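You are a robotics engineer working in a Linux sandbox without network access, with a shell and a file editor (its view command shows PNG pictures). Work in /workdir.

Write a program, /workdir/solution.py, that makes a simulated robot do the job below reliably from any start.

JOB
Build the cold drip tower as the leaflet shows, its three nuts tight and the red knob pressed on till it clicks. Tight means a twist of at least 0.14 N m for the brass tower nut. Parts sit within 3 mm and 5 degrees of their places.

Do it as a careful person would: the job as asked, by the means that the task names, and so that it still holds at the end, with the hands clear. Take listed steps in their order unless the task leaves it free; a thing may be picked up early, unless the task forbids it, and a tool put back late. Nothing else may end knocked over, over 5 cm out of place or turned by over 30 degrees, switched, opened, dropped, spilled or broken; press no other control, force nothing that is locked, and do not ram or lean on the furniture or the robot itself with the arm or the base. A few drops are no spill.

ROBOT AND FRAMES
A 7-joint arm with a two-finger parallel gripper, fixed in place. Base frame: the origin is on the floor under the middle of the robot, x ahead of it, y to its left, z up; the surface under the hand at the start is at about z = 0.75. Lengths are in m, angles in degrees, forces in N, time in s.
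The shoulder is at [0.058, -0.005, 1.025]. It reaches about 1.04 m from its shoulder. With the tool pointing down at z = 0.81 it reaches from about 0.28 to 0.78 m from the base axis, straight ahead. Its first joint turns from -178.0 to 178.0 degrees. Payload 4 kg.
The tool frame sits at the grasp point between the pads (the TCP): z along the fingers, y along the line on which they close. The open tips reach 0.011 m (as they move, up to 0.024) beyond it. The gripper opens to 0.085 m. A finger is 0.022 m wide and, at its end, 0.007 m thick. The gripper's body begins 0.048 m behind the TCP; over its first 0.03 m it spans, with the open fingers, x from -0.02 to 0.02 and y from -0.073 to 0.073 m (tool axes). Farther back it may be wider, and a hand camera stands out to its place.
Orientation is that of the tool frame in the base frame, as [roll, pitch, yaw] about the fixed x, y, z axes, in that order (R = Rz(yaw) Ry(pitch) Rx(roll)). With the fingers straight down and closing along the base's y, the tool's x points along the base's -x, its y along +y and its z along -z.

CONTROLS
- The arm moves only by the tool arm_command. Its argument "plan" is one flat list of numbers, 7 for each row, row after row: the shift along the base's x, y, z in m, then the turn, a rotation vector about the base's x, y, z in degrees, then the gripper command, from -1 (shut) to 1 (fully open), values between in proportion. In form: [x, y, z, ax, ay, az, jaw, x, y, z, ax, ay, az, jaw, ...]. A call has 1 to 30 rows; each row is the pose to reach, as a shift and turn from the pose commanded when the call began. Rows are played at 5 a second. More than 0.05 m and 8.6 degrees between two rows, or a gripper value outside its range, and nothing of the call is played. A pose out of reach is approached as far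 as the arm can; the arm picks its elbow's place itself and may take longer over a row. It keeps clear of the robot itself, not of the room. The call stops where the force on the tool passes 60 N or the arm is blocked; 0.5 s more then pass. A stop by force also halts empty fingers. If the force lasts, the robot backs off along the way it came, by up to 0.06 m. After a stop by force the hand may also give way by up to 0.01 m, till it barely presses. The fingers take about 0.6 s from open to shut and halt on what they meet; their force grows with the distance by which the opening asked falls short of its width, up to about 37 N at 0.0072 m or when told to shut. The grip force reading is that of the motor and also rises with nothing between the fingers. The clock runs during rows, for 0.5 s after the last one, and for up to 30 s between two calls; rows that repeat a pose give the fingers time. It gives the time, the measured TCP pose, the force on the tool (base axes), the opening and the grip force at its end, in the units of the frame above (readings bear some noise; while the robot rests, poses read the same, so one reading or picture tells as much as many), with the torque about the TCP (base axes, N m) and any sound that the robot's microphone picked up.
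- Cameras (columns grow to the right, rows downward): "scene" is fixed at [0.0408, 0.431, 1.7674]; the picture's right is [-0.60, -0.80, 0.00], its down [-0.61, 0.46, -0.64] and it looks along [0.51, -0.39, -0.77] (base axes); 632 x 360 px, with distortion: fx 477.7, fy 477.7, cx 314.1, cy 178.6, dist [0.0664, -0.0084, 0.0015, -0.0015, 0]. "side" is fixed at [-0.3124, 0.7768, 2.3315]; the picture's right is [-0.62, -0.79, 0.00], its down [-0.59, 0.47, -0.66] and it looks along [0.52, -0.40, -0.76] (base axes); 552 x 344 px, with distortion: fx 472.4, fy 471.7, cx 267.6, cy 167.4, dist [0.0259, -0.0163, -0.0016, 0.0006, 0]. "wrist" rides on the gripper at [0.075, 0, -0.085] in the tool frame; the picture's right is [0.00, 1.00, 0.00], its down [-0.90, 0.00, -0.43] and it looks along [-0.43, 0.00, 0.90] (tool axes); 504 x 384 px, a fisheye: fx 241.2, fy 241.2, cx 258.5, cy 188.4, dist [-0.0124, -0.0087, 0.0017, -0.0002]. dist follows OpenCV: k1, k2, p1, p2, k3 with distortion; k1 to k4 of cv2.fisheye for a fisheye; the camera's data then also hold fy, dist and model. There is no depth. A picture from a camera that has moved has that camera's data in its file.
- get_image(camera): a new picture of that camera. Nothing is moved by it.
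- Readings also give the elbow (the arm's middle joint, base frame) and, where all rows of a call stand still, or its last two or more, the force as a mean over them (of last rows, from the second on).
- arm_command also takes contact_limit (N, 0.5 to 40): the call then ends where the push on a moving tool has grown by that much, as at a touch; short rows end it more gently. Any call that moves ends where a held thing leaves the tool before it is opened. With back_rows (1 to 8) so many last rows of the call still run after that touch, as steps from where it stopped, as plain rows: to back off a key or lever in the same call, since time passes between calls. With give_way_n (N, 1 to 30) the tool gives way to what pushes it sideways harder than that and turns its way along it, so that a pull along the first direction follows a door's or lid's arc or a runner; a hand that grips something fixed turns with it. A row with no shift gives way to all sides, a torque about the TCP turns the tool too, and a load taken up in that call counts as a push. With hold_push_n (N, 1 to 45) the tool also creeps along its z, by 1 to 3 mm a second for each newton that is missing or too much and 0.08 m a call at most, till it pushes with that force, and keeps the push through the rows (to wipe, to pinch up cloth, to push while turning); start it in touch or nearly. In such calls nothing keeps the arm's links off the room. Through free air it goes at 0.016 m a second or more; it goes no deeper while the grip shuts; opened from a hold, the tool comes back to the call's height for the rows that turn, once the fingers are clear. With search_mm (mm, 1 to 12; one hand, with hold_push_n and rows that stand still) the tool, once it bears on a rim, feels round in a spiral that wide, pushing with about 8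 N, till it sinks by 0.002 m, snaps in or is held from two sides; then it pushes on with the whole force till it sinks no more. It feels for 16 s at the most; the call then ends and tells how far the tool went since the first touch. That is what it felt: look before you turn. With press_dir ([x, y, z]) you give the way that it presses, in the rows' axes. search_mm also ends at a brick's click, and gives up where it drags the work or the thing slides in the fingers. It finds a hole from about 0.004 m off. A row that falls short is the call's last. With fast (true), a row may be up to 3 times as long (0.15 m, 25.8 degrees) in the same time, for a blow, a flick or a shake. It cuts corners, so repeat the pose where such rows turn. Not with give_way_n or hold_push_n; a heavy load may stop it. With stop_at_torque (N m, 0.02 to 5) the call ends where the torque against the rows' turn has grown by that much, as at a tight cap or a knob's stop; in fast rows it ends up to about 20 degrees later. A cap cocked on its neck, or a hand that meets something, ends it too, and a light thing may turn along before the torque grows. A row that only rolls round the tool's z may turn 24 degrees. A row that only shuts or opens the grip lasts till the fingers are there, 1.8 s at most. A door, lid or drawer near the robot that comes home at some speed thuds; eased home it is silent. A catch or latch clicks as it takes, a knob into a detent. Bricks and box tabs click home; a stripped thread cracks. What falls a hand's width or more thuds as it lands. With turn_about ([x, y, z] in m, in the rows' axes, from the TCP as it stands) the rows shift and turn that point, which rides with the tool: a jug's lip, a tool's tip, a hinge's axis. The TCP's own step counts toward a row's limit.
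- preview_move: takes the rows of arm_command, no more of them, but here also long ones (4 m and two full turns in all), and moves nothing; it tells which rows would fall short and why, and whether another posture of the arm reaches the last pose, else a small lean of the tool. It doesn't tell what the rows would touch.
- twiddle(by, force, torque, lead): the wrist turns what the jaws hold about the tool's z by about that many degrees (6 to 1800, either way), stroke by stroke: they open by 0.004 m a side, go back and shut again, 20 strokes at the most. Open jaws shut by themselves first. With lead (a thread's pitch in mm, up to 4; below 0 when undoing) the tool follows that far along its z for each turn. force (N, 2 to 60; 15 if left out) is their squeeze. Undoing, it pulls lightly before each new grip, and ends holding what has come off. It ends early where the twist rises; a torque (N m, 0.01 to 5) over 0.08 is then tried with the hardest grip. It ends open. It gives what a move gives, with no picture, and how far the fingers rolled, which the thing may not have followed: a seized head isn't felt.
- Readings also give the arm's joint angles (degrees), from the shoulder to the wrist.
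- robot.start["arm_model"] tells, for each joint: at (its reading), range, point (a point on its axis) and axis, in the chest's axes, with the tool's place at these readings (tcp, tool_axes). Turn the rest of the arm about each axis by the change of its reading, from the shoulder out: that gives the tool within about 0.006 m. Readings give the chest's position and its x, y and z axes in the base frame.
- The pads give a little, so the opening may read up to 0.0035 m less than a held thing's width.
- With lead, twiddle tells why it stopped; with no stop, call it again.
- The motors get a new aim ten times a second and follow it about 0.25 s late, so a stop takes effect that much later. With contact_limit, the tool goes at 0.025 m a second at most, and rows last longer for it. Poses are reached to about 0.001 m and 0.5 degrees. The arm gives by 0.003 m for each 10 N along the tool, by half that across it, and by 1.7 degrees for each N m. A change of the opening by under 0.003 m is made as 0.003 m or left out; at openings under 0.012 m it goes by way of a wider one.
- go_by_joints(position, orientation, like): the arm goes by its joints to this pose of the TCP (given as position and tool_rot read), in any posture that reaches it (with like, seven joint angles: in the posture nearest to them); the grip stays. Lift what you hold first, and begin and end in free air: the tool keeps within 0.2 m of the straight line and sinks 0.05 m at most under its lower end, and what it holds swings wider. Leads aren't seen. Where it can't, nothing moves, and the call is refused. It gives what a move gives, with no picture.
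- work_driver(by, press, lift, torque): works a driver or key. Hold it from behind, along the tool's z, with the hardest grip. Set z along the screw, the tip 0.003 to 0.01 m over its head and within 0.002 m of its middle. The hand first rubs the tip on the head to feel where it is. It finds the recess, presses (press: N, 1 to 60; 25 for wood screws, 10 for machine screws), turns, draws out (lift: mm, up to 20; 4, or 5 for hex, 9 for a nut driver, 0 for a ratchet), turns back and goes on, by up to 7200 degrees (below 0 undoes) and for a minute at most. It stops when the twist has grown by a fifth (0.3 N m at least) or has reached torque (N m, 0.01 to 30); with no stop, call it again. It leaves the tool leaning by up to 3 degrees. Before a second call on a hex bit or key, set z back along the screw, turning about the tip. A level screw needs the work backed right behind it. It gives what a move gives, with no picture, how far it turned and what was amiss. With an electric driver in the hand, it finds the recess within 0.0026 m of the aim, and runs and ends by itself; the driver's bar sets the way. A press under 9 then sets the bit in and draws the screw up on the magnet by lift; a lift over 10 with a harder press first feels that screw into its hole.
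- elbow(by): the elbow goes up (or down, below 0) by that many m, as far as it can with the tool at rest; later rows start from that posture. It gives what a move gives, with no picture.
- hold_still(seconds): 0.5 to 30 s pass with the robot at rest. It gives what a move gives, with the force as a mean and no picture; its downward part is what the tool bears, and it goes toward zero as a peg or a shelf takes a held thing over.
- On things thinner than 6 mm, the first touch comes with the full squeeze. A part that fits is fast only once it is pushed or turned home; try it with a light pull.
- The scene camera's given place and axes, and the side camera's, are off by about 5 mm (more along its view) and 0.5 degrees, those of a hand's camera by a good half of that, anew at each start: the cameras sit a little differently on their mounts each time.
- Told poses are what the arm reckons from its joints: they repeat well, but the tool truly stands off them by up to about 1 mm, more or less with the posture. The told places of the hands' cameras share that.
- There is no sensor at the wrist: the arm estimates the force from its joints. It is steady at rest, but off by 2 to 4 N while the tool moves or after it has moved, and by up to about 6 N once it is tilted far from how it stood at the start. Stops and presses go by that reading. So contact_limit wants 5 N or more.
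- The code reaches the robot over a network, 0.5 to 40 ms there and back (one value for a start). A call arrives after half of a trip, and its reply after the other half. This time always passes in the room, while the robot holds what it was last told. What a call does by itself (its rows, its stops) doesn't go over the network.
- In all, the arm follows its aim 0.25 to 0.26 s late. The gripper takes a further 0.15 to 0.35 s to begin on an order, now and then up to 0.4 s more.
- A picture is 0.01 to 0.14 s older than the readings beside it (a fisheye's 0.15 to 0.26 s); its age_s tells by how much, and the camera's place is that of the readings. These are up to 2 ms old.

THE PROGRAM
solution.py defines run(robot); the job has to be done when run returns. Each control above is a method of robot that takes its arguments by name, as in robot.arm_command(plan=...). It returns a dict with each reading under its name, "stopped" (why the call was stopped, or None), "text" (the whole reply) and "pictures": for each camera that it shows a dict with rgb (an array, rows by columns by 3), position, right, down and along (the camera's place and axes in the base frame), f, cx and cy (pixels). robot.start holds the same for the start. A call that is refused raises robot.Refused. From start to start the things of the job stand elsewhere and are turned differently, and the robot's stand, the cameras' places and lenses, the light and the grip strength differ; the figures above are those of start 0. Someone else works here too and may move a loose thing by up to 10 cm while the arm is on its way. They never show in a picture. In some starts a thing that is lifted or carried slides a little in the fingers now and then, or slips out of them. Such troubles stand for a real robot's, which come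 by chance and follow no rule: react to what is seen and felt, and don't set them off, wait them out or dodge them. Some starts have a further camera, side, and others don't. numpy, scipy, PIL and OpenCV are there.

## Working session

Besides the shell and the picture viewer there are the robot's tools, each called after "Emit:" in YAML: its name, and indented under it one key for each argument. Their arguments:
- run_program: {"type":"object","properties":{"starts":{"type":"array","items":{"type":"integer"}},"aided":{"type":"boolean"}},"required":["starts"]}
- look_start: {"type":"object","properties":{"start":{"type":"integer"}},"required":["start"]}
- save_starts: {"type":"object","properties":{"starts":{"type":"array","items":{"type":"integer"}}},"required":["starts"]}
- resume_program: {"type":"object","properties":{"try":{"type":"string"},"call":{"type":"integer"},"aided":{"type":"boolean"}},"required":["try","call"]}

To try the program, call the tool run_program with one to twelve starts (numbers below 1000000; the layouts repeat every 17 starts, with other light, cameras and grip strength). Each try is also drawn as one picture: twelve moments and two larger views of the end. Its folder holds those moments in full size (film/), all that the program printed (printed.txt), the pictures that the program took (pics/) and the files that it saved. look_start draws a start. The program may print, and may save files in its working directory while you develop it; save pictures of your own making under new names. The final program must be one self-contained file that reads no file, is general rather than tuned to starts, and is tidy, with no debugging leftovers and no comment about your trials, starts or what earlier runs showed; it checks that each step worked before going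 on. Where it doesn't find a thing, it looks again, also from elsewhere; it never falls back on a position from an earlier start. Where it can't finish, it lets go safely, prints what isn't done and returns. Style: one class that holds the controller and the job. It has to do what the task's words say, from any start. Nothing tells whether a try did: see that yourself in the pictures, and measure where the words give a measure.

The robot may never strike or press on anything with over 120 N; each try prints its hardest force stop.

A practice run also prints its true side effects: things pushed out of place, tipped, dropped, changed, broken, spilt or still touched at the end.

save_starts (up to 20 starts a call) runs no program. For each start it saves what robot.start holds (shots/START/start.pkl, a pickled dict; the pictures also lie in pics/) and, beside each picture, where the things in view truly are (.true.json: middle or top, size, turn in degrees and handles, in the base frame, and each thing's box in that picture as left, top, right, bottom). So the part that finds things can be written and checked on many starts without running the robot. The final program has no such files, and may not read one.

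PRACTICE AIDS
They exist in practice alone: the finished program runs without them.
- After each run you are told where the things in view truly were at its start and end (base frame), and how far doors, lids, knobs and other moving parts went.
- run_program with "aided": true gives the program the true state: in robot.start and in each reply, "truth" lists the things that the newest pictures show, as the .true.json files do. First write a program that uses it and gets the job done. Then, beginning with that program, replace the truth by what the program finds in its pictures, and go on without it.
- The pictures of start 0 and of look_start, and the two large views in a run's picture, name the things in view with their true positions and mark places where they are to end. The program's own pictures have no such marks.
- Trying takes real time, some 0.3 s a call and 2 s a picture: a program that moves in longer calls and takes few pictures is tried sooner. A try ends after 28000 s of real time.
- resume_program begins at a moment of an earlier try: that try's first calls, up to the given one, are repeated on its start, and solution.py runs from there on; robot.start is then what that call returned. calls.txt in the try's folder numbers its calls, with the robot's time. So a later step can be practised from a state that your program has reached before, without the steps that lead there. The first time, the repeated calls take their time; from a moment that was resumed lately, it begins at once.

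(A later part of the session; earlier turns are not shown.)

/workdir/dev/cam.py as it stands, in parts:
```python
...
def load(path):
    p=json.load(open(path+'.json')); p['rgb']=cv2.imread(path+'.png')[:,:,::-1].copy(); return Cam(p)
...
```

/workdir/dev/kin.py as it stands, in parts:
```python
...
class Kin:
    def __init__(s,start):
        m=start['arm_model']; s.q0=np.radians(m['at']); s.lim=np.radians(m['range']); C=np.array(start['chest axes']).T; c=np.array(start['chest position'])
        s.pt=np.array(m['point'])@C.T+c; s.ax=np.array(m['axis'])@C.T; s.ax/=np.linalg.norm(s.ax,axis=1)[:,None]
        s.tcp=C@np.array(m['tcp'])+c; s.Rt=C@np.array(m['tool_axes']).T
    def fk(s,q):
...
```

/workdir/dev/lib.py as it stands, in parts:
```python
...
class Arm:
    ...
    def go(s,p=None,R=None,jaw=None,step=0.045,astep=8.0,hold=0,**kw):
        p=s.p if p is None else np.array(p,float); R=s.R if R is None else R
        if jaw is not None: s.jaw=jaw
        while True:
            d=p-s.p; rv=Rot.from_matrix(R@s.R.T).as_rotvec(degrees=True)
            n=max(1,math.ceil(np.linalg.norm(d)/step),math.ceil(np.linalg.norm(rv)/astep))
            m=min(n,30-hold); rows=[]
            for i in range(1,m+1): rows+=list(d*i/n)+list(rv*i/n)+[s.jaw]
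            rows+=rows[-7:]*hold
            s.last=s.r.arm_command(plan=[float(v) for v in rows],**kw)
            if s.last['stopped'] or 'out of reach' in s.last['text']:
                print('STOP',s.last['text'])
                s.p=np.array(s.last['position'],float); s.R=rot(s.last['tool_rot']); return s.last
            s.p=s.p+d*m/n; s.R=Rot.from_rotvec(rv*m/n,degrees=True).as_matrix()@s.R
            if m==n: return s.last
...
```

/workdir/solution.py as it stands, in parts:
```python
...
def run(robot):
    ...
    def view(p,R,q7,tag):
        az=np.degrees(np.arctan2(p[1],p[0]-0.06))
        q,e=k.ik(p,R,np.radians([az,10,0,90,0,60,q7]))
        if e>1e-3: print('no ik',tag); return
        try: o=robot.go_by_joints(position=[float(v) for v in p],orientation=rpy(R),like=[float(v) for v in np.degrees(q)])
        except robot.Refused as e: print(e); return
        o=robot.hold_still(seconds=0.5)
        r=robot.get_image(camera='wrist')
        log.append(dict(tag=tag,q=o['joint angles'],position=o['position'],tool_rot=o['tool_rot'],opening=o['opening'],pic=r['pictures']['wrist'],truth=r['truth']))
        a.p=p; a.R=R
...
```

View /workdir/tmp/m.png

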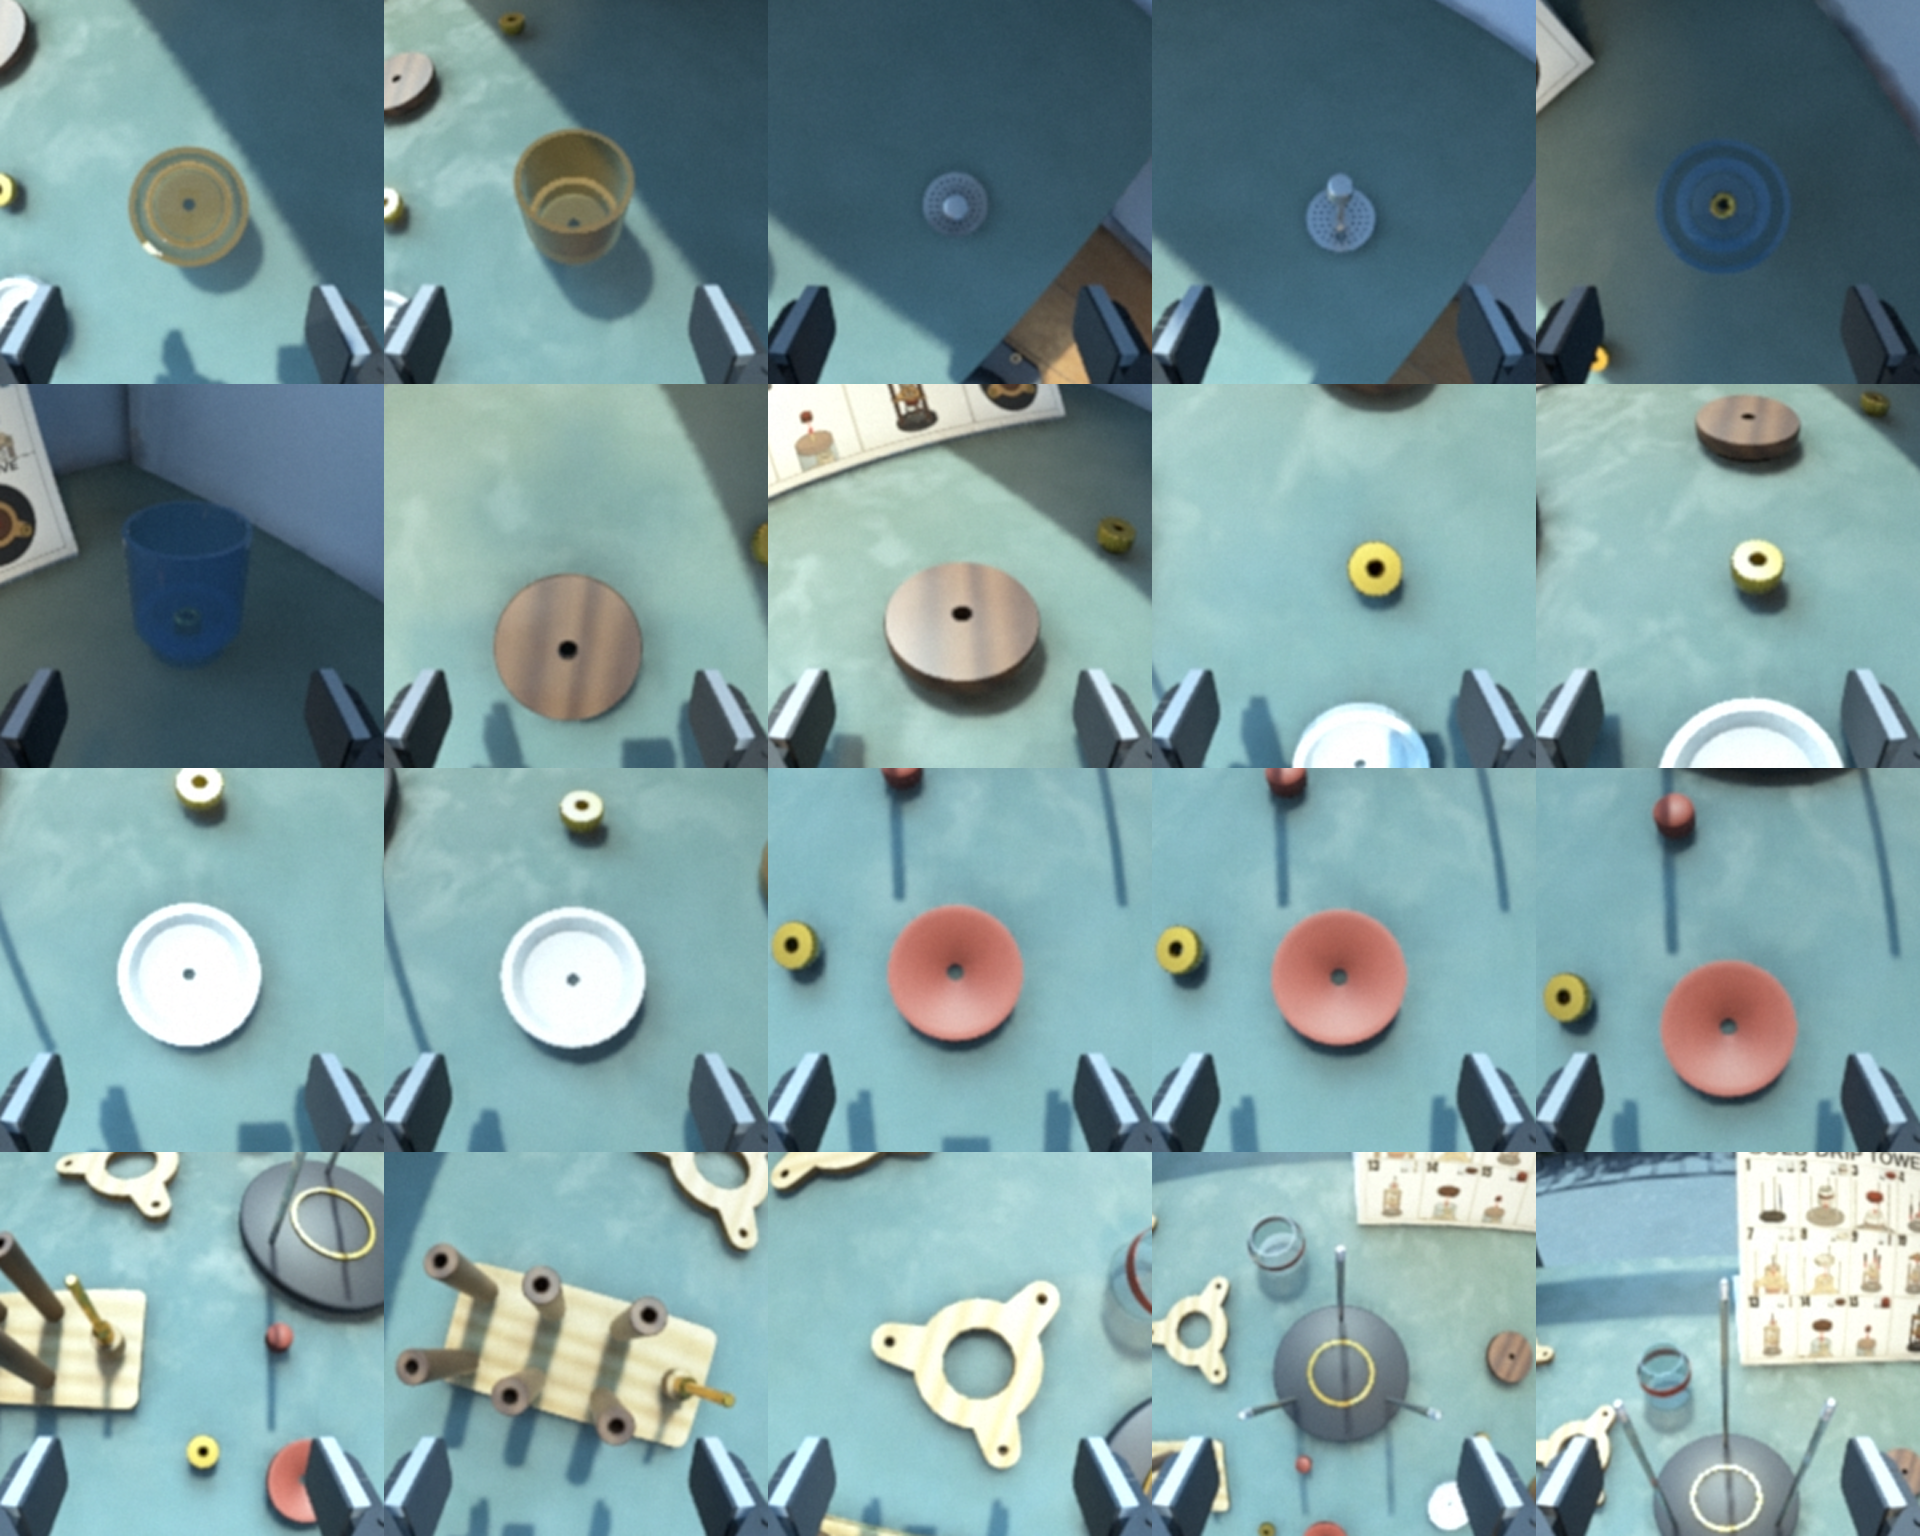

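```bash
mkdir -p /workdir/src; cd /workdir; cat > dev/ba.py <<'E'
import sys,pickle,numpy as np,cv2
from scipy.spatial.transform import Rotation as Rot
from scipy.optimize import least_squares
from types import SimpleNamespace as NS
def rot(rpy): return Rot.from_euler('xyz',rpy,degrees=True).as_matrix()
def mkview(l):
    p=l['pic']; R=np.array([p['right'],p['down'],p['along']]).T; u,_,vt=np.linalg.svd(R)
    return NS(img=p['rgb'].astype(np.float32),eye=np.array(p['position']),R=u@vt,f=np.array([p['f'],p.get('fy',p['f'])]),c=np.array([p['cx'],p['cy']]),k=p['dist'],tp=np.array(l['position']),tR=rot(l['tool_rot']),w=l['opening'])
def proj(v,P,m=np.zeros(6)):
    Q=((P-v.eye)@v.R-m[:3])@Rot.from_rotvec(m[3:]).as_matrix()
    r=np.hypot(Q[...,0],Q[...,1])+1e-12; th=np.arctan2(r,Q[...,2]); t2=th*th; k=v.k
    return Q[...,:2]*(th*(1+t2*(k[0]+t2*(k[1]+t2*(k[2]+t2*k[3]))))/r)[...,None]*v.f+v.c
def circ(c,r,n=48):
    a=np.arange(n)*2*np.pi/n; d=np.c_[np.cos(a),np.sin(a),0*a]
    return c+r*d, np.c_[-d[:,1],d[:,0],0*a]
def edges(v,P,T,m,reach,ridge=False):
    uv=proj(v,P,m); t=proj(v,P+1e-4*T,m)-uv; t/=np.linalg.norm(t,axis=1)[:,None]; n=np.c_[t[:,1],-t[:,0]]
    s=np.arange(-reach-1,reach+1.01,0.25); g=(uv[:,None]+s[None,:,None]*n[:,None]).astype(np.float32)
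    pr=cv2.remap(v.img,g[...,0],g[...,1],cv2.INTER_CUBIC)
    if ridge: y=pr[...,0]+pr[...,1]-1.5*pr[...,2]; y=cv2.GaussianBlur(y,(9,1),2); G=(y-y.min(1,keepdims=True))[:,3:-3]
    else: G=np.linalg.norm(pr[:,6:]-pr[:,:-6],axis=2)
    s=s[3:-3]; i=np.argmax((G*np.exp(-.5*(s/reach)**2))[:,1:-1],1)+1; k=np.arange(len(P))
    for _ in range(3): i=np.clip(i+(G[k,i+1]>G[k,i])*1-(G[k,i-1]>G[k,i])*1,1,len(s)-2)
    a,b,c=G[k,i-1],G[k,i],G[k,i+1]; ok=(b>=a)&(b>=c)&(b>10)
    off=s[i]+0.25*np.clip(0.5*(a-c)/np.minimum(a-2*b+c,-1e-6),-1,1)
    hand=(uv[:,1]>(200 if v.w<0.03 else 205)+np.maximum(np.abs(uv[:,0]-258)-(35 if v.w<0.03 else 90),0)*0.45)
    ok&=~hand&(np.linalg.norm(uv-v.c,axis=1)<235)&(uv[:,1]>4)
    return uv+off[:,None]*n,n,ok
if __name__=='__main__':
  for st in map(int,sys.argv[1:]):
    d=pickle.load(open('runs/009_start%d/log.pkl'%st,'rb')); V=[mkview(l) for l in d['log']]
    tr={t['name']:t for t in d['start']['truth']}
    L=[('tower base',0.768,0.036,True),('spreader dish',0.764,0.030,False),('carafe funnel',0.767,0.028,False),('amber grounds glass',0.812,0.028,False)]
    x=np.r_[np.zeros(6),np.concatenate([tr[n]['centre'][:2]+[z,r] for n,z,r,_ in L])]; x0=x.copy()
    for reach in (7,5,3,2,1.5):
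        obs=[]
        for j,(n,z,r,rg) in enumerate(L):
            for v in V:
                P,T=circ(x[6+4*j:9+4*j],x[9+4*j]); 
                if np.linalg.norm(P[0]-v.eye)>0.55: continue
                u,nn,ok=edges(v,P,T,x[:6],reach,rg)
                if ok.mean()>0.7: obs.append((j,v,u[ok],nn[ok],ok))
        def res(x,pr=True):
            o=[((proj(v,circ(x[6+4*j:9+4*j],x[9+4*j])[0][ok],x[:6])-u)*nn).sum(1) for j,v,u,nn,ok in obs]
            if not pr: return o
            return np.concatenate(o+[(x-x0)/np.r_[[.01]*3,[.02]*3,[.01,.01,.005,.003]*len(L)]*0.2])
        x=least_squares(res,x,loss='cauchy',f_scale=reach/5,x_scale=0.001,max_nfev=15).x
    print(st,'mount mm',np.round(x[:3]*1e3,2),'deg',np.round(np.degrees(x[3:6]),2),'mad px',np.round(np.median(np.abs(np.concatenate(res(x,False)))),3),len(obs))
    for j,l in enumerate(L): print('   ',l[0],np.round((x[6+4*j:8+4*j]-x0[6+4*j:8+4*j])*1e3,1),np.round(x[8+4*j:10+4*j]*1e3,1),sum(o[0]==j for o in obs))
    v=V[0]; print('   true mount in tool',np.round((v.eye+v.R@x[:3]-v.tp)@v.tR*1e3,1),'told',np.round((v.eye-v.tp)@v.tR*1e3,1))
E
time python3 dev/ba.py 0 1 2 3 4 5 6 7 8
```

```text
0 mount mm [ 2.29  1.63 -9.11] deg [-0.24 -0.06 -0.08] mad px 0.167 22
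    tower base [ 0.7 -0.4] [769.6  35.5] 10
    spreader dish [ 1.  -0.2] [764.8  30.7] 3
    carafe funnel [ 0.2 -0.5] [761.3  29.5] 3
    amber grounds glass [-2.6 -0.4] [811.7  26.7] 6
   true mount in tool [ 77.9   2.6 -94.8] told [ 75.4   0.3 -85.9]
1 mount mm [1.55 1.56 4.19] deg [ 0.13  0.4  -0.26] mad px 0.156 23
    tower base [-0.4 -0.9] [770.   35.5] 10
    spreader dish [ 0.5 -0.8] [764.8  30.7] 4
    carafe funnel [-0.8 -1.2] [766.8  28.2] 6
    amber grounds glass [ 1.1 -1.5] [815.7  25.5] 3
   true mount in tool [ 73.2   1.9 -84.3] told [ 76.5   0.4 -87.4]
2 mount mm [-1.95  0.14 -1.73] deg [-0.05 -0.13 -0.02] mad px 0.156 23
    tower base [-0.4  0. ] [769.   35.6] 8
    spreader dish [0.2 0.7] [763.1  30.4] 2
    carafe funnel [0.1 0.3] [765.8  28. ] 6
    amber grounds glass [-1.8  0.5] [810.3  26.6] 7
   true mount in tool [ 76.8  -1.5 -89.2] told [ 76.2   0.4 -87.6]
3 mount mm [ 1.09 -0.5   0.74] deg [ 0.09 -0.01 -0.29] mad px 0.134 27
    tower base [ 0.3 -0.5] [770.   35.6] 10
    spreader dish [ 0.8 -0.4] [764.2  30.6] 6
    carafe funnel [ 0.1 -0.1] [766.4  28. ] 3
    amber grounds glass [-0.8  1.3] [811.6  26.7] 8
   true mount in tool [ 76.5   1.4 -86.6] told [ 76.4   0.4 -87.4]
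4 mount mm [ 0.18 -0.05  4.32] deg [-0.01  0.18 -0.43] mad px 0.108 23
    tower base [1.1 0.3] [769.9  35.6] 10
    spreader dish [0.8 0.3] [764.1  30.4] 5
    carafe funnel [ 2.2 -0.1] [767.7  27.9] 2
    amber grounds glass [0.5 1.8] [811.5  26.6] 6
   true mount in tool [ 74.6   0.4 -83.8] told [ 76.4   0.2 -87.7]
5 mount mm [ 1.02  0.02 -1.19] deg [-0.26 -0.39 -0.07] mad px 0.144 31
    tower base [ 0.1 -0.7] [769.7  35.6] 10
    spreader dish [-0.5 -0.9] [764.6  30.7] 7
    carafe funnel [-0.6 -0.1] [767.8  28.1] 6
    amber grounds glass [-1.7  1.3] [813.1  26.6] 8
   true mount in tool [ 76.9   1.5 -88.8] told [ 76.4   0.5 -87.7]
6 mount mm [0.51 2.82 4.24] deg [ 0.01  0.33 -0.13] mad px 0.116 21
    tower base [-0.7  1.1] [770.   35.5] 10
    spreader dish [-0.2  1.6] [764.4  30.8] 7
    carafe funnel [0.6 1.1] [768.3  28.3] 4
    amber grounds glass [0. 0.] [812.  28.] 0
   true mount in tool [ 71.9   1.  -85.1] told [ 76.3   0.4 -87.7]
7 mount mm [-0.73 -0.87  0.74] deg [-0.01 -0.21 -0.2 ] mad px 0.149 14
    tower base [0.5 0.4] [769.7  35.6] 9
    spreader dish [0. 0.] [764.  30.] 0
    carafe funnel [-0.2 -0.1] [766.2  28.1] 3
    amber grounds glass [1.7 0.1] [813.1  26.9] 2
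   true mount in tool [ 77.1  -0.2 -86.3] told [ 76.6   0.6 -87.3]
8 mount mm [ 0.45 -0.4  -2.74] deg [-0.07  0.01 -0.11] mad px 0.104 21
    tower base [-1.  -0.1] [770.3  35.5] 10
    spreader dish [-0.7  0. ] [764.3  30.7] 3
    carafe funnel [-1.1  0.6] [767.5  28.2] 7
    amber grounds glass [-3.  0.] [812.1  26.5] 1
   true mount in tool [ 77.6   1.  -90.1] told [ 76.    0.6 -87.8]
real	0m10.772s
user	0m20.727s
sys	0m0.199s
```

```bash
cd /workdir; head -30 runs/009_start0/calls.txt
cat > src/00_head.py <<'E'
"""Builds the cold drip tower of the leaflet, guided by the wrist camera and by touch.

Lengths are in m and angles in degrees, except joint angles, which are in radians.
"""
import itertools
from types import SimpleNamespace as Record

import cv2
import numpy as np
from scipy.optimize import least_squares
from scipy.spatial.transform import Rotation

MM = 0.001
UP = np.array([0.0, 0.0, 1.0])
TABLE = 0.75
FULL_WIDTH = 0.085
HAND_LENGTH = 0.31


def unit(v):
    return v / (np.linalg.norm(v, axis=-1, keepdims=True) + 1e-12)


def level(angle):
    """Horizontal unit vectors at these compass angles."""
    a = np.radians(angle)
    return np.stack([np.cos(a), np.sin(a), 0 * a], -1)


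def bearing(v):
    return np.degrees(np.arctan2(v[..., 1], v[..., 0]))


def span(v):
    """Horizontal length."""
    return np.hypot(v[..., 0], v[..., 1])


def wrap(angle, period=360.0):
    return (angle + period / 2) % period - period / 2


def turn(vector):
    return Rotation.from_rotvec(vector, degrees=True).as_matrix()


def turn_between(R0, R1):
    return Rotation.from_matrix(R1 @ np.swapaxes(R0, -1, -2)).as_rotvec(degrees=True)


def aim(heading, lean):
    """Tool axes with the camera on the heading's side and the fingers leaning that way."""
    heading, lean = np.broadcast_arrays(np.asarray(heading, float), np.radians(lean)[...])
    z = level(heading) * np.sin(lean)[..., None] - UP * np.cos(lean)[..., None]
    y = level(heading - 90)
    return np.stack([np.cross(y, z), y, z], -1)


def at_height(p, z):
    return np.array([p[0], p[1], z])


def balls(corner, opposite, radius):
    """Spheres (x, y, z, radius) that fill a box."""
    axes = []
    for low, high in np.sort([corner, opposite], 0).T:
        room = max(high - low - 2 * radius, 0)
        axes.append((low + high - room) / 2 + np.linspace(0, room, int(np.ceil(room / radius / 1.3)) + 1))
    return np.array([(*c, radius) for c in itertools.product(*axes)])


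def link(start, end, half_depth, radius):
    """Spheres that fill a finger link running between two (y, z) points of the tool frame."""
    count = int(np.ceil(np.linalg.norm(np.subtract(end, start)) / radius / 1.3)) + 1
    across = balls((-half_depth, 0, 0), (half_depth, 0, 0), radius)[:, 0]
    return np.array([(x, y, z, radius) for y, z in np.linspace(start, end, count) for x in across])


def tip_reach(width):
    """How far the fingertips stand beyond the TCP at this opening."""
    return np.sqrt(0.05715 ** 2 - (width / 2 - 0.0049) ** 2) - 0.032


def hand_shape(width):
    """The hand at this opening as spheres in the tool frame."""
    half, tip = width / 2 / MM, tip_reach(width) / MM
    knee = (half + 26, tip - 48)
    root = (np.interp(half, [0, 9.5, 31], [57, 60, 64]), np.interp(half, [0, 9.5, 31, 42.5], [-66, -72, -85, -92]))
    finger = np.vstack([
        balls((-11, half, tip - 38), (11, half + 7, tip), 3.5),
        link((half + 9, tip - 23), (half + 9, tip - 38), 11, 4.5),
        link((half + 8, tip - 46), knee, 13.5, 6.5),
        link(knee, root, 13.5, 6.5),
        link(root, (34, -92), 13.5, 7),
        link((half + 8, tip - 52), (13, -84), 19.5, 6)])
    body = np.vstack([
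        balls((-20, -22, -49), (20, 22, -80), 8),
        balls((-30, -42, -80), (30, 42, -106), 13),
        balls((-55, -16, -86), (-30, 16, -122), 7),
        balls((33, -45, -150), (72, 45, -172), 11),
        [(82, y, -101, 16) for y in (-4, 4)],
        [(x, y, z, 8) for x, z in np.linspace((37, -123), (72, -108), 5) for y in (-6, 6)],
        [(0, 0, z, 38.5) for z in range(-122, -240, -16)],
        [(0, 0, z, 48) for z in range(-250, -340, -22)]])
    return np.vstack([finger, finger * [1, -1, 1, 1], body]) * MM

E
cat > src/20_arm.py <<'E'

class TowerBuilder:
    """The controller of arm and camera, and the job."""

    def __init__(self, robot):
        self.robot = robot
        self.now = robot.start
        self.jaw = 1.0
        self.things = []
        self.held = None
        self.room = None
        self.mount = np.zeros(6)
        model, chest = self.now["arm_model"], np.array(self.now["chest axes"]).T
        self.zero = np.radians(model["at"])
        self.limits = np.radians(model["range"])
        self.pivots = np.array(model["point"]) @ chest.T + self.now["chest position"]
        self.axes = unit(np.array(model["axis"]) @ chest.T)
        self.tool_at_zero = chest @ model["tcp"] + self.now["chest position"], chest @ np.array(model["tool_axes"]).T
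        self.shoulder = at_height(self.pivots[0], self.pivots[1][2])

    # ------------------------------------------------------------------ readings and plain moves

    @property
    def p(self):
        return np.array(self.now["position"])

    @property
    def R(self):
        return Rotation.from_euler("xyz", self.now["tool_rot"], degrees=True).as_matrix()

    @property
    def q(self):
        return np.radians(self.now["joint angles"])

    @property
    def width(self):
        return float(np.clip(self.now["opening"], 0, FULL_WIDTH))

    @property
    def force(self):
        return np.array(self.now["ft_force"])

    def play(self, rows, **options):
        """Runs rows of shift and turn with the present grip; tells whether they all ran."""
        plan = [float(v) for row in rows for v in (*row, self.jaw)]
        self.now = self.robot.arm_command(plan=plan, **options)
        return not self.now["stopped"] and "out of reach" not in self.now["text"]

    def shift(self, by, twist=(0, 0, 0), step=0.03, **options):
        """Moves the tool in a straight line; tells whether it got there."""
        whole = np.concatenate([by, twist])
        count = int(max(1, np.ceil(np.linalg.norm(by) / step), np.ceil(np.linalg.norm(twist) / 6)))
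        for done in range(0, count, 30):
            if not self.play([whole * (i + 1) / count for i in range(min(30, count - done))], **options):
                return False
        return True

    def move(self, p, R=None, **options):
        return self.shift(p - self.p, np.zeros(3) if R is None else turn_between(self.R, R), **options)

    def settle(self, p, R):
        """Moves to a pose in free air and takes out what the arm has left of the error."""
        for _ in range(3):
            if not self.move(p, R):
                return False
            if np.linalg.norm(p - self.p) < 0.25 * MM and np.linalg.norm(turn_between(self.R, R)) < 0.15:
                break
        return True

    def set_jaws(self, width):
        self.jaw = float(np.clip(2 * width / FULL_WIDTH - 1, -1, 1))
        self.play([np.zeros(6)] * 2)

    def rest(self):
        self.now = self.robot.hold_still(seconds=0.5)

    # ------------------------------------------------------------------ kinematics and clearance

    def forward(self, q):
        """TCP, tool axes, joint points and joint axes for a stack of postures."""
        R, t = np.tile(np.eye(3), (len(q), 1, 1)), np.zeros((len(q), 3))
        points, axes = [], []
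        for pivot, axis, angle in zip(self.pivots, self.axes, (q - self.zero).T):
            points.append(R @ pivot + t)
            axes.append(R @ axis)
            cross = np.cross(np.eye(3), axis)
            R = R @ (np.eye(3) + np.sin(angle)[:, None, None] * cross + (1 - np.cos(angle))[:, None, None] * (cross @ cross))
            t = points[-1] - R @ pivot
        return R @ self.tool_at_zero[0] + t, R @ self.tool_at_zero[1], np.stack(points, 1), np.stack(axes, 1)

    def inverse(self, p, R, q=None):
        """Postures for a stack of poses, from q on or else with the elbow up, and which are usable."""
        rounds = 10 if q is not None else 30
        if q is None:
            side = bearing(p - HAND_LENGTH * R[:, :, 2] - self.shoulder)
            q = np.tile(np.radians([0.0, 30, 0, 90, 0, 30, 0]), (len(p), 1))
            q[:, 0] = np.radians(side)
            q[:, 6] = np.radians(wrap(bearing(R[:, :, 1]) + 90 - side))
        for _ in range(rounds):
            tcp, axes_now, points, axes = self.forward(q)
            error = np.hstack([p - tcp, 0.3 * np.radians(turn_between(axes_now, R))])
            J = np.concatenate([np.cross(axes, tcp[:, None] - points), 0.3 * axes], 2)
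            step = (J @ np.linalg.solve(np.swapaxes(J, 1, 2) @ J + 1e-4 * np.eye(6), error[..., None]))[..., 0]
            q = q + step * np.minimum(1, 0.3 / (np.abs(step).max(1, keepdims=True) + 1e-9))
        if rounds > 10:
            q = wrap(q, 2 * np.pi)
        spare = np.degrees(np.minimum(q - self.limits[:, 0], self.limits[:, 1] - q))
        usable = (np.linalg.norm(error, axis=1) < 0.5 * MM) & np.all(spare > [5, 5, 90, 3, 6, 3, 6], 1)
        return q, usable & (q[:, 3] > np.radians(14))

    def columns(self, skip=()):
        """Everything that stands about, as upright cylinders (x, y, radius, top)."""
        found = [(0, 0, 0.0, TABLE)]
        for thing in self.things:
            if thing not in skip and (self.held is None or thing is not self.held.thing):
                found += self.columns_of(thing)
        return np.array(found)

    def clearance(self, q, spheres, columns):
        """Least distance from spheres in the tool frame, and from the forearm, to the surroundings."""
        tcp, R, joints, _ = self.forward(q)
        forearm = joints[:, [3]] + np.linspace(0, 1, 8)[:, None] * (joints[:, [5]] - joints[:, [3]])
        centres = np.concatenate([tcp[:, None] + spheres[:, :3] @ np.swapaxes(R, 1, 2), forearm], 1)
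        radii = np.concatenate([spheres[:, 3], np.full(8, 0.055)])
        gap = centres[..., 2] - TABLE
        for x, y, radius, top in columns:
            out, over = span(centres - (x, y, 0)) - radius, centres[..., 2] - top
            gap = np.minimum(gap, np.where((out > 0) & (over > 0), np.hypot(out, over), np.maximum(out, over)))
        return (np.minimum(gap, self.room_gap(centres)) - radii).min(1)

    def load_shape(self):
        """The hand as it is, with what it holds."""
        spheres = hand_shape(self.width)
        if self.held is not None:
            load = self.spheres_of(self.held.thing)
            load[:, :3] = load[:, :3] @ self.held.R.T + self.held.p
            spheres = np.vstack([spheres, load])
        return spheres

    def raised(self, q, height):
        """A posture like q with the TCP at this height, drawn in as far as the reach asks."""
        p, R = (v[0] for v in self.forward(q[None])[:2])
        wrist = at_height(p, max(p[2], height)) - HAND_LENGTH * R[:, 2] - self.shoulder
        distance = np.clip(span(wrist), 0.27, np.sqrt(max(0.7 ** 2 - wrist[2] ** 2, 0.08)))
        goal = self.shoulder + at_height(wrist * distance / span(wrist), wrist[2]) + HAND_LENGTH * R[:, 2]
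        q = q[None]
        for p in np.linspace(p, goal, 4)[1:]:
            q, _ = self.inverse(p[None], R[None], q)
        return np.clip(q[0], self.limits[:, 0] + 0.03, self.limits[:, 1] - 0.03)

    def route_margin(self, route, spheres, columns):
        """By how much a route of postures keeps more distance than is wanted, at its worst place."""
        legs = [np.linspace(a, b, int(np.abs(b - a).max() / 0.04) + 3) for a, b in zip(route, route[1:])]
        path = np.vstack(legs)
        gap, tcp = self.clearance(path, spheres, columns), self.forward(path)[0]
        from_ends = [0.6 * gap[end] + 0.1 * np.abs(path - path[end]).max(1) for end in (0, -1)]
        wanted = np.minimum(0.03, np.minimum(*from_ends))
        inside = 0.2 - span(tcp - self.shoulder)
        return min((gap - wanted).min(), -inside.max())

    def travel(self, goal):
        """Goes to a posture by the joints, over whatever stands in the way."""
        spheres, columns = self.load_shape(), self.columns()
        routes = []
        for first, second in ((0, 0), (0.95, 0), (0, 0.95), (0.95, 0.95), (1.12, 0), (0, 1.12), (1.12, 1.12), (1.24, 1.24)):
            vias = [self.raised(q, height) for q, height in ((self.q, first), (goal, second)) if height]
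            route = [self.q, *vias, goal]
            routes.append((self.route_margin(route, spheres, columns), route))
            if routes[-1][0] >= 0:
                break
        margin, route = max(routes, key=lambda entry: entry[0])
        if margin < -0.02:
            raise RuntimeError("no free way for the arm")
        for a, b in zip(route, route[1:]):
            self.swing(a, b)

    def swing(self, a, b):
        """One leg by the joints, halved until the TCP runs nearly straight."""
        if np.abs(b - a).max() < 0.004:
            return
        tcp, R = self.forward(np.linspace(a, b, 9))[:2]
        bow = np.linalg.norm(tcp - np.linspace(tcp[0], tcp[-1], 9), axis=1).max()
        if bow > 0.14 or tcp[:, 2].min() < min(tcp[0, 2], tcp[-1, 2]) - 0.03:
            self.swing(a, (a + b) / 2)
            self.swing((a + b) / 2, b)
            return
        self.now = self.robot.go_by_joints(
            position=tcp[-1].tolist(), orientation=Rotation.from_matrix(R[-1]).as_euler("xyz", degrees=True).tolist(),
            like=np.degrees(b).tolist())
        if self.now["stopped"]:
            raise RuntimeError("the arm was stopped on its way: %s" % self.now["stopped"])
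E

```

```text
1 1.2 s arm_command
2 8.8 s go_by_joints
3 9.8 s hold_still
4 9.8 s get_image
5 11.6 s go_by_joints
6 12.6 s hold_still
7 12.6 s get_image
8 14.4 s go_by_joints
9 15.4 s hold_still
10 15.4 s get_image
11 17.0 s go_by_joints
12 18.0 s hold_still
13 18.0 s get_image
14 19.6 s go_by_joints
15 20.6 s hold_still
16 20.6 s get_image
17 22.4 s go_by_joints
18 23.4 s hold_still
19 23.5 s get_image
20 24.8 s arm_command
21 27.7 s go_by_joints
22 28.7 s hold_still
23 28.7 s get_image
24 32.7 s go_by_joints
25 33.7 s hold_still
26 33.8 s get_image
27 39.5 s go_by_joints
28 40.5 s hold_still
29 40.6 s get_image
30 44.8 s go_by_joints
```

```bash
cd /workdir; cat > /tmp/a.py <<'E'
import sys; sys.path.insert(0,'dev')
from ba import *; import cam,glob,json
d=pickle.load(open('runs/009_start0/log.pkl','rb')); V=[mkview(l) for l in d['log']]
for f in sorted(glob.glob('runs/005_start0/pics/*_wrist.png'))[1:]:
    p=json.load(open(f[:-3]+'json')); p['rgb']=cv2.imread(f)[:,:,::-1].copy()
    V.append(mkview(dict(pic=p,position=[0,0,0],tool_rot=[0,0,0],opening=0.085)))
m=np.r_[np.array([2.29,1.63,-9.11])*1e-3,np.radians([-.24,-.06,-.08])]
c=cam.Cam(d['log'][6]['pic']); c.pos=V[6].eye+V[6].R@m[:3]
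def fit(name,p,r,reaches=(5,3,2,1.5),rg=False,far=0.45):
    x=np.r_[p,r]; x0=x.copy()
    for reach in reaches:
        obs=[]
        for v in V:
            P,T=circ(x[:3],x[3],32)
            if np.linalg.norm(P[0]-v.eye)>far: continue
            u,nn,ok=edges(v,P,T,m,reach,rg)
            if ok.mean()>0.7: obs.append((v,u[ok],nn[ok],ok))
        res=lambda x:np.concatenate([((proj(v,circ(x[:3],x[3],32)[0][ok],m)-u)*nn).sum(1) for v,u,nn,ok in obs]+[(x-x0)*20])
        x=least_squares(res,x,loss='cauchy',f_scale=reach/5,x_scale=0.001).x
    print(name,np.round(x*1e3,1),len(obs),np.round(np.median(np.abs(res(x))),2)); return x
for name,uv,z,r in [('knob',(236,226),.764,.008),('nut',(352,206),.76,.01),('nut',(414,143),.76,.01),('nut',(216,271),.76,.01),('lid',(370,149),.766,.031)]:
    x=fit(name,c.hit(uv,z),r,far=0.4)
    if name!='knob': fit(' hole',x[:3],0.0035,(2,1.5),far=0.3)
for t in d['start']['truth']:
    if 'pillar' in t['name']: x=fit('pillar',t['centre'][:2]+[.86],.009,(2,1.5),far=.3); fit(' hole',x[:3],.004,(2,1.5),far=.25)
fit('base',[.655,-.029,.766],.08)
fit('filter',[.379,-.431,.804],.006,(2,1.5),far=.3);fit('filter',[.379,-.431,.752],.0195,(2,1.5),far=.3)
fit('blue',[.723,-.485,.828],.032,(2,1.5));fit('seat',[.723,-.485,.76],.006,(2,1.5),far=.3)
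fit('shelf hole',[.709,.1545,.762],.024,(5,3,2,1.5))
E
python3 /tmp/a.py
```

```text
knob [546.9  14.1 763.6   9.4] 10 0.4
nut [ 572.5 -202.1  764.6   10.4] 10 0.29
 hole [ 572.5 -202.1  764.8    3.2] 8 0.26
nut [ 689.2 -349.   764.8   10.7] 4 0.28
 hole [ 689.2 -348.8  765.6    3. ] 2 0.16
nut [462.8  57.8 760.   10. ] 0 0.0
 hole [462.8  57.8 760.    3.5] 0 0.0
lid [ 677.  -240.8  766.1   31.1] 3 0.2
 hole [ 677.5 -240.9  766.4    3.7] 3 0.25
pillar [492.  280.  859.    8.6] 2 0.26
 hole [491.7 279.8 858.9   3.3] 1 0.09
pillar [543.7 283.6 858.9   8.7] 2 0.17
 hole [543.7 283.6 858.9   3.5] 1 0.13
pillar [494. 232. 860.   9.] 0 0.0
 hole [494. 232. 860.   4.] 0 0.0
pillar [547.4 234.1 858.4   8.8] 2 0.2
 hole [547.  233.5 859.5   3.5] 2 0.19
pillar [498. 182. 860.   9.] 0 0.0
 hole [498. 182. 860.   4.] 0 0.0
pillar [550.5 183.6 859.2   9.1] 2 0.21
 hole [550.6 183.6 859.6   3.4] 2 0.17
base [656.  -29.6 764.3  79.9] 9 0.27
filter [ 378.  -431.9  803.4    5.6] 4 0.31
filter [ 378.1 -432.   753.9   19.5] 4 0.24
blue [ 723.1 -485.2  828.7   31.4] 1 0.11
seat [ 722.4 -484.7  760.     4.5] 1 0.28
shelf hole [709.1 151.9 761.7  24.3] 6 0.16
```

```bash
cd /workdir; python3 -c "
import pickle,numpy as np
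for s in range(17):
    d=pickle.load(open('shots/%d/start.pkl'%s,'rb'))
    import json
    T=json.load(open([f for f in __import__('glob').glob('shots/%d/pics/*scene.true.json'%s)][0]))
    T=T if isinstance(T,list) else T.get('things',T)
    o=[]
    for t in sorted(T,key=lambda t:t['name']):
        c=t['centre']; o.append('%s %.2f/%d'%(t['name'].split()[-1][:4] if 'glass' not in t['name'] else t['name'][:4],np.hypot(c[0]-.06,c[1]),np.degrees(np.arctan2(c[1],c[0]-.06))))
    print(s,' '.join(x for x in o if not x.startswith('pill')), '| pill',[x.split()[1] for x in o if x.startswith('pill')][:1])
"; python3 - <<'E'
import cv2,glob
fs=sorted(glob.glob('/workdir/runs/004_start0/pics/*_wrist.png')); print(fs[-6:])
E
```

```text
0 ambe 0.53/-34 cara 0.75/3 blue 0.82/-36 funn 0.39/-1 shel 0.67/14 shel 0.88/20 dish 0.46/-21 filt 0.54/-53 base 0.60/-2 need 0.49/16 | pill ['0.52/33']
1 ambe 0.37/-68 cara 0.62/-31 blue 0.58/-100 funn 0.54/-85 shel 0.60/-9 shel 0.81/-30 dish 0.51/-69 filt 0.81/-81 base 0.57/-52 need 0.40/-35 | pill ['0.47/-18']
2 ambe 0.69/-15 cara 0.39/-19 blue 0.76/-36 funn 0.51/-3 shel 0.64/33 shel 0.81/16 dish 0.61/-49 filt 0.55/-43 base 0.69/2 need 0.50/10 | pill ['0.48/27']
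3 ambe 0.61/-73 cara 0.35/-44 blue 0.83/-81 funn 0.37/-64 shel 0.78/-16 shel 0.72/-29 dish 0.64/-81 filt 0.68/-67 base 0.59/-45 need 0.40/-22 | pill ['0.52/-11']
4 ambe 0.62/-80 cara 0.59/-71 blue 0.64/-94 funn 0.46/-69 shel 0.61/3 shel 0.41/-14 dish 0.72/-77 filt 0.55/-60 base 0.59/-44 need 0.54/-27 | pill ['0.61/-14']
5 ambe 0.63/-77 cara 0.53/-66 blue 0.85/-86 funn 0.76/-79 shel 0.71/-18 shel 0.73/-34 dish 0.68/-65 filt 0.53/-91 base 0.55/-50 need 0.49/-33 | pill ['0.50/-15']
6 ambe 0.87/-40 cara 0.64/-23 blue 0.81/-48 funn 0.42/-25 shel 0.77/13 shel 0.72/-4 dish 0.63/-36 filt 0.73/-32 base 0.56/-11 need 0.44/7 | pill ['0.49/25']
7 ambe 0.55/-93 cara 0.48/-53 blue 0.72/-88 funn 0.62/-81 shel 0.55/0 shel 0.73/-17 dish 0.42/-77 filt 0.55/-65 base 0.67/-35 need 0.38/-26 | pill ['0.48/-10']
8 ambe 0.43/-47 cara 0.37/-2 blue 0.69/-17 funn 0.60/-29 shel 0.44/36 shel 0.81/16 dish 0.67/-42 filt 0.44/-21 base 0.54/-2 need 0.52/13 | pill ['0.57/28']
9 ambe 0.58/-31 cara 0.75/-9 blue 0.81/-40 funn 0.73/-49 shel 0.40/31 shel 0.76/4 dish 0.83/-52 filt 0.63/-46 base 0.57/-11 need 0.54/7 | pill ['0.56/23']
10 ambe 0.76/-69 cara 0.56/-62 blue 0.79/-77 funn 0.64/-80 shel 0.64/-4 shel 0.81/-24 dish 0.64/-92 filt 0.66/-65 base 0.61/-45 need 0.48/-28 | pill ['0.57/-15']
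11 ambe 0.58/-64 cara 0.47/-66 blue 0.48/-97 funn 0.40/-87 shel 0.73/-9 shel 0.73/-30 dish 0.67/-58 filt 0.86/-80 base 0.42/-47 need 0.51/-30 | pill ['0.46/-14']
12 ambe 0.36/-80 cara 0.59/-59 blue 0.78/-78 funn 0.41/-46 shel 0.42/-4 shel 0.72/-8 dish 0.55/-82 filt 0.62/-68 base 0.70/-33 need 0.54/-32 | pill ['0.57/-17']
13 ambe 0.49/-33 cara 0.68/-10 blue 0.77/-33 funn 0.54/-22 shel 0.55/51 shel 0.77/17 dish 0.62/-33 filt 0.69/-44 base 0.43/0 need 0.44/17 | pill ['0.45/36']
14 ambe 0.39/-48 cara 0.40/-34 blue 0.67/-70 funn 0.62/-59 shel 0.70/0 shel 0.85/-25 dish 0.45/-72 filt 0.62/-77 base 0.58/-44 need 0.49/-24 | pill ['0.59/-11']
15 ambe 0.47/-88 cara 0.62/-74 blue 0.70/-81 funn 0.36/-45 shel 0.49/-5 shel 0.79/-39 dish 0.74/-92 filt 0.59/-91 base 0.57/-55 need 0.47/-41 | pill ['0.51/-24']
16 ambe 0.66/-59 cara 0.37/-76 blue 0.70/-76 funn 0.63/-70 shel 0.54/6 shel 0.77/-26 dish 0.47/-67 filt 0.82/-77 base 0.58/-45 need 0.51/-28 | pill ['0.61/-16']
['/workdir/runs/004_start0/pics/020_wrist.png', '/workdir/runs/004_start0/pics/022_wrist.png', '/workdir/runs/004_start0/pics/024_wrist.png', '/workdir/runs/004_start0/pics/027_wrist.png', '/workdir/runs/004_start0/pics/029_wrist.png', '/workdir/runs/004_start0/pics/031_wrist.png']
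```

```bash
cd /workdir; mkdir -p exp; cat > exp/common.py <<'E'

    def room_gap(self, centres):
        return np.full(centres.shape[:-1], 1.0)

    def columns_of(self, thing):
        k = KINDS[thing.kind]; x, y, z = thing.p
        if thing.kind == 'base':
            return [(x, y, 0.08, z + 0.014), (x, y, 0.038, z + 0.021)] + [(*r[:2], 0.003, 1.004) for r in thing.p + 0.062 * level(thing.yaw + np.array([0, 120, 240]))]
        if thing.kind == 'shelf':
            return [(x, y, 0.044, z + 0.012)] + [(*r[:2], 0.014, z + 0.012) for r in thing.p + 0.06 * level(thing.yaw + np.array([0, 120, 240]))]
        if thing.kind == 'filter':
            return [(x, y, 0.0195, z + 0.005), (x, y, 0.006, z + 0.054)]
        return [(x, y, k[0], z + k[1])]

    def spheres_of(self, thing):
        out = []
        for x, y, r, top in self.columns_of(Record(kind=thing.kind, p=np.zeros(3), yaw=0)):
            b = min(r, 0.006)
            for z in np.linspace(b, max(top - b, b), int(top / 0.012) + 1):
                out += [(x + d[0], y + d[1], z, b) for d in (r - b) * level(np.arange(0, 360, 30 if r > 0.012 else 360.))]
        return np.array(out)

    def stations(self, p, R, rise, checks):
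        low, ok = self.inverse(p, R)
        q = low
        for s in (0.5, 1):
            q, good = self.inverse(p + UP * rise * s, R, q); ok &= good
        gap = np.full(len(p), -1.0)
        if ok.any():
            gap[ok] = np.min([self.clearance(low[ok], s, c) for s, c in checks], 0)
        side = np.abs(wrap(bearing(R[:, :, 1]) + 90 - bearing(p - self.shoulder)))
        score = np.minimum(gap, 0.012) - 2e-5 * side
        return score, gap, q

KINDS = dict(base=(.08,.014), carafe=(.031,.07), funnel=(.028,.017), pillar=(.009,.1), shelf=(.075,.012), amber=(.028,.062), filter=(.0195,.054), dish=(.0305,.014),
             nut=(.0105,.0145), blue=(.0315,.078), needle=(.0065,.1), lid=(.031,.016), knob=(.0094,.014), rack=(.05,.01))
NAMES = {'tower base':'base','wooden pillar':'pillar','ring shelf':'shelf','banded carafe':'carafe','carafe funnel':'funnel','amber grounds glass':'amber','steel filter':'filter','spreader dish':'dish','blue water glass':'blue','valve needle':'needle'}
import pickle, os
class Exp(TowerBuilder):
    def __init__(self, robot):
        if 'arm_model' not in robot.start:
            robot.start['arm_model'] = pickle.load(open('/workdir/shots/0/start.pkl','rb'))['arm_model']
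        super().__init__(robot); self.log = []
    def truth_things(self, truth):
        out = []
        for t in truth:
            if t['name'] not in NAMES: continue
            k = NAMES[t['name']]; p = np.array([*t['centre'][:2], t['foot_top_z'][0]]); yaw = t['yaw'] + 90
            if k == 'shelf': p = p - 0.0155 * level(yaw)
            out.append(Record(kind=k, p=p, yaw=yaw))
        return out
    def snap(self, tag, kind=None):
        r = self.robot.get_image(camera='wrist')
        self.log.append(dict(tag=tag, q=self.now['joint angles'], position=self.now['position'], tool_rot=self.now['tool_rot'], opening=self.now['opening'], pic=r['pictures']['wrist'], truth=r.get('truth')))
        pickle.dump(self.log, open('log.pkl', 'wb'))
        if kind:
            c = [t for t in r['truth'] if NAMES.get(t['name']) == kind]
            if c:
                t = min(c, key=lambda t: np.linalg.norm(t['centre'] - self.p)); print('   ', tag, t['centre'], t['foot_top_z'], 'tilt', t['tilt'], 'yaw', t['yaw'])
    def say(self, tag):
        n = self.now; print('  ', tag, 't%.0f' % n['clock'], np.round(self.p * 1e3, 1), 'F', n['ft_force'], 'w%.1f' % (n['opening'] * 1e3), 'g', n['grasp_force'], n['stopped'] or '', n.get('sound') or '')
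    def grab(self, thing, width, lean, h, depth, rise=0.06, headings=np.arange(0, 360, 10.), spare=0.02, offset=None):
        tip = tip_reach(width); h = max(h, 0.003 + depth * np.cos(np.radians(lean)) + 0.011 * np.sin(np.radians(lean)))
        R = aim(headings, lean); P = thing.p + UP * h - R[:, :, 2] * (tip - depth)
        if offset is not None: P = P + offset
        wide = min(width + spare, FULL_WIDTH)
        score, gap, q = self.stations(P, R, rise, [(hand_shape(wide), self.columns([thing] if offset is not None else ())), (hand_shape(width), self.columns([thing]))])
        i = score.argmax(); print(thing.kind, 'pick heading', headings[i], 'gap %.1f' % (gap[i] * 1e3), np.round(np.degrees(q[i])))
        self.set_jaws(wide); self.travel(q[i]); self.settle(P[i] + UP * rise, R[i]); self.snap(thing.kind + ' hover')
        self.move(P[i] + UP * 0.01); self.settle(P[i], R[i]); self.snap(thing.kind + ' pre'); self.set_jaws(0); self.say('grip')
        self.held = Record(thing=thing, p=(thing.p - P[i]) @ R[i], R=R[i].T @ turn(UP * thing.yaw), wide=wide, lean=lean, heading=headings[i])
        self.shift(UP * rise); self.say('lift'); self.snap(thing.kind + ' held', thing.kind)
    def bring(self, goal, rise, headings=np.arange(0, 360, 3.), spare=0.008):
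        H = self.held; R = aim(headings, H.lean); P = goal - R @ H.p
        score, gap, q = self.stations(P, R, rise, [(hand_shape(self.width), self.columns()), (hand_shape(self.width + spare), self.columns())])
        i = score.argmax(); print(H.thing.kind, 'place heading', headings[i], 'gap %.1f' % (gap[i] * 1e3), np.round(np.degrees(q[i])))
        self.travel(q[i]); self.settle(P[i] + UP * rise, R[i]); self.snap(H.thing.kind + ' over', H.thing.kind)
        return P[i], R[i]
    def foot(self): return self.p + self.R @ self.held.p
    def let_go(self, rise, spare=0.008):
        t = self.held.thing; t.p = self.foot(); self.snap(t.kind + ' down', t.kind); self.set_jaws(self.width + spare + 0.002); self.held = None; self.shift(UP * rise); self.say('off'); self.snap(t.kind + ' done', t.kind)
    def sink(self, P, extra=0.01, limit=6):
        self.move(P + UP * 0.012, contact_limit=10)
        self.say('near')
        if not self.now['stopped']: self.move(P - UP * extra, step=0.002, contact_limit=limit)
        self.say('touch'); self.rest(); self.say('rest'); print('    foot', np.round(self.foot() * 1e3, 1))
E
cat > exp/e1.py <<'E'
def run(robot):
    e = Exp(robot); e.things = e.truth_things(robot.start['truth'])
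    for k, p in [('knob',(.5469,.0141)),('nut',(.5725,-.2021)),('nut',(.6892,-.349)),('nut',(.4628,.0578)),('lid',(.677,-.2408))]: e.things.append(Record(kind=k,p=np.array([*p,.75]),yaw=0))
    get = lambda k: [t for t in e.things if t.kind == k]
    base = get('base')[0]; C = base.p
    rods = sorted(C + 0.062 * level(base.yaw + np.array([0,120,240])), key=lambda r: -span(r))
    t = get('carafe')[0]; e.grab(t, .062, 6, .05, .015, rise=0.04); P, R = e.bring(at_height(C, .764), .25); e.sink(P); e.let_go(.25)
    t = get('funnel')[0]; e.grab(t, .056, 0, .0165, .006); P, R = e.bring(at_height(C, .826), .19); e.sink(P); e.let_go(.19)
    ps = sorted(get('pillar'), key=lambda t: span(t.p))
    for r, t, off in zip(rods, ps, (0, .001, .002)):
        e.grab(t, .018, 58, .088, .016, rise=0.05, spare=.014); P, R = e.bring(at_height(r, .764) + off * R[:,0], .25)
        e.move(P + UP * 0.232, step=0.002, contact_limit=6); e.say('enter')
        if e.now['stopped']:
            e.play([np.zeros(6)] * 5, hold_push_n=8, search_mm=4, press_dir=[0,0,-1]); print(e.now['text'])
        e.sink(P + (e.p - P) * [1,1,0]); e.let_go(.25 if e.foot()[2] < .8 else .03)
E
cat > mk.sh <<'E'
#!/bin/bash
cd /workdir; cat src/00_head.py src/20_arm.py exp/common.py exp/$1.py > solution.py; python3 -m py_compile solution.py
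E
chmod +x mk.sh; ./mk.sh e1
```

```text
(no output)
```

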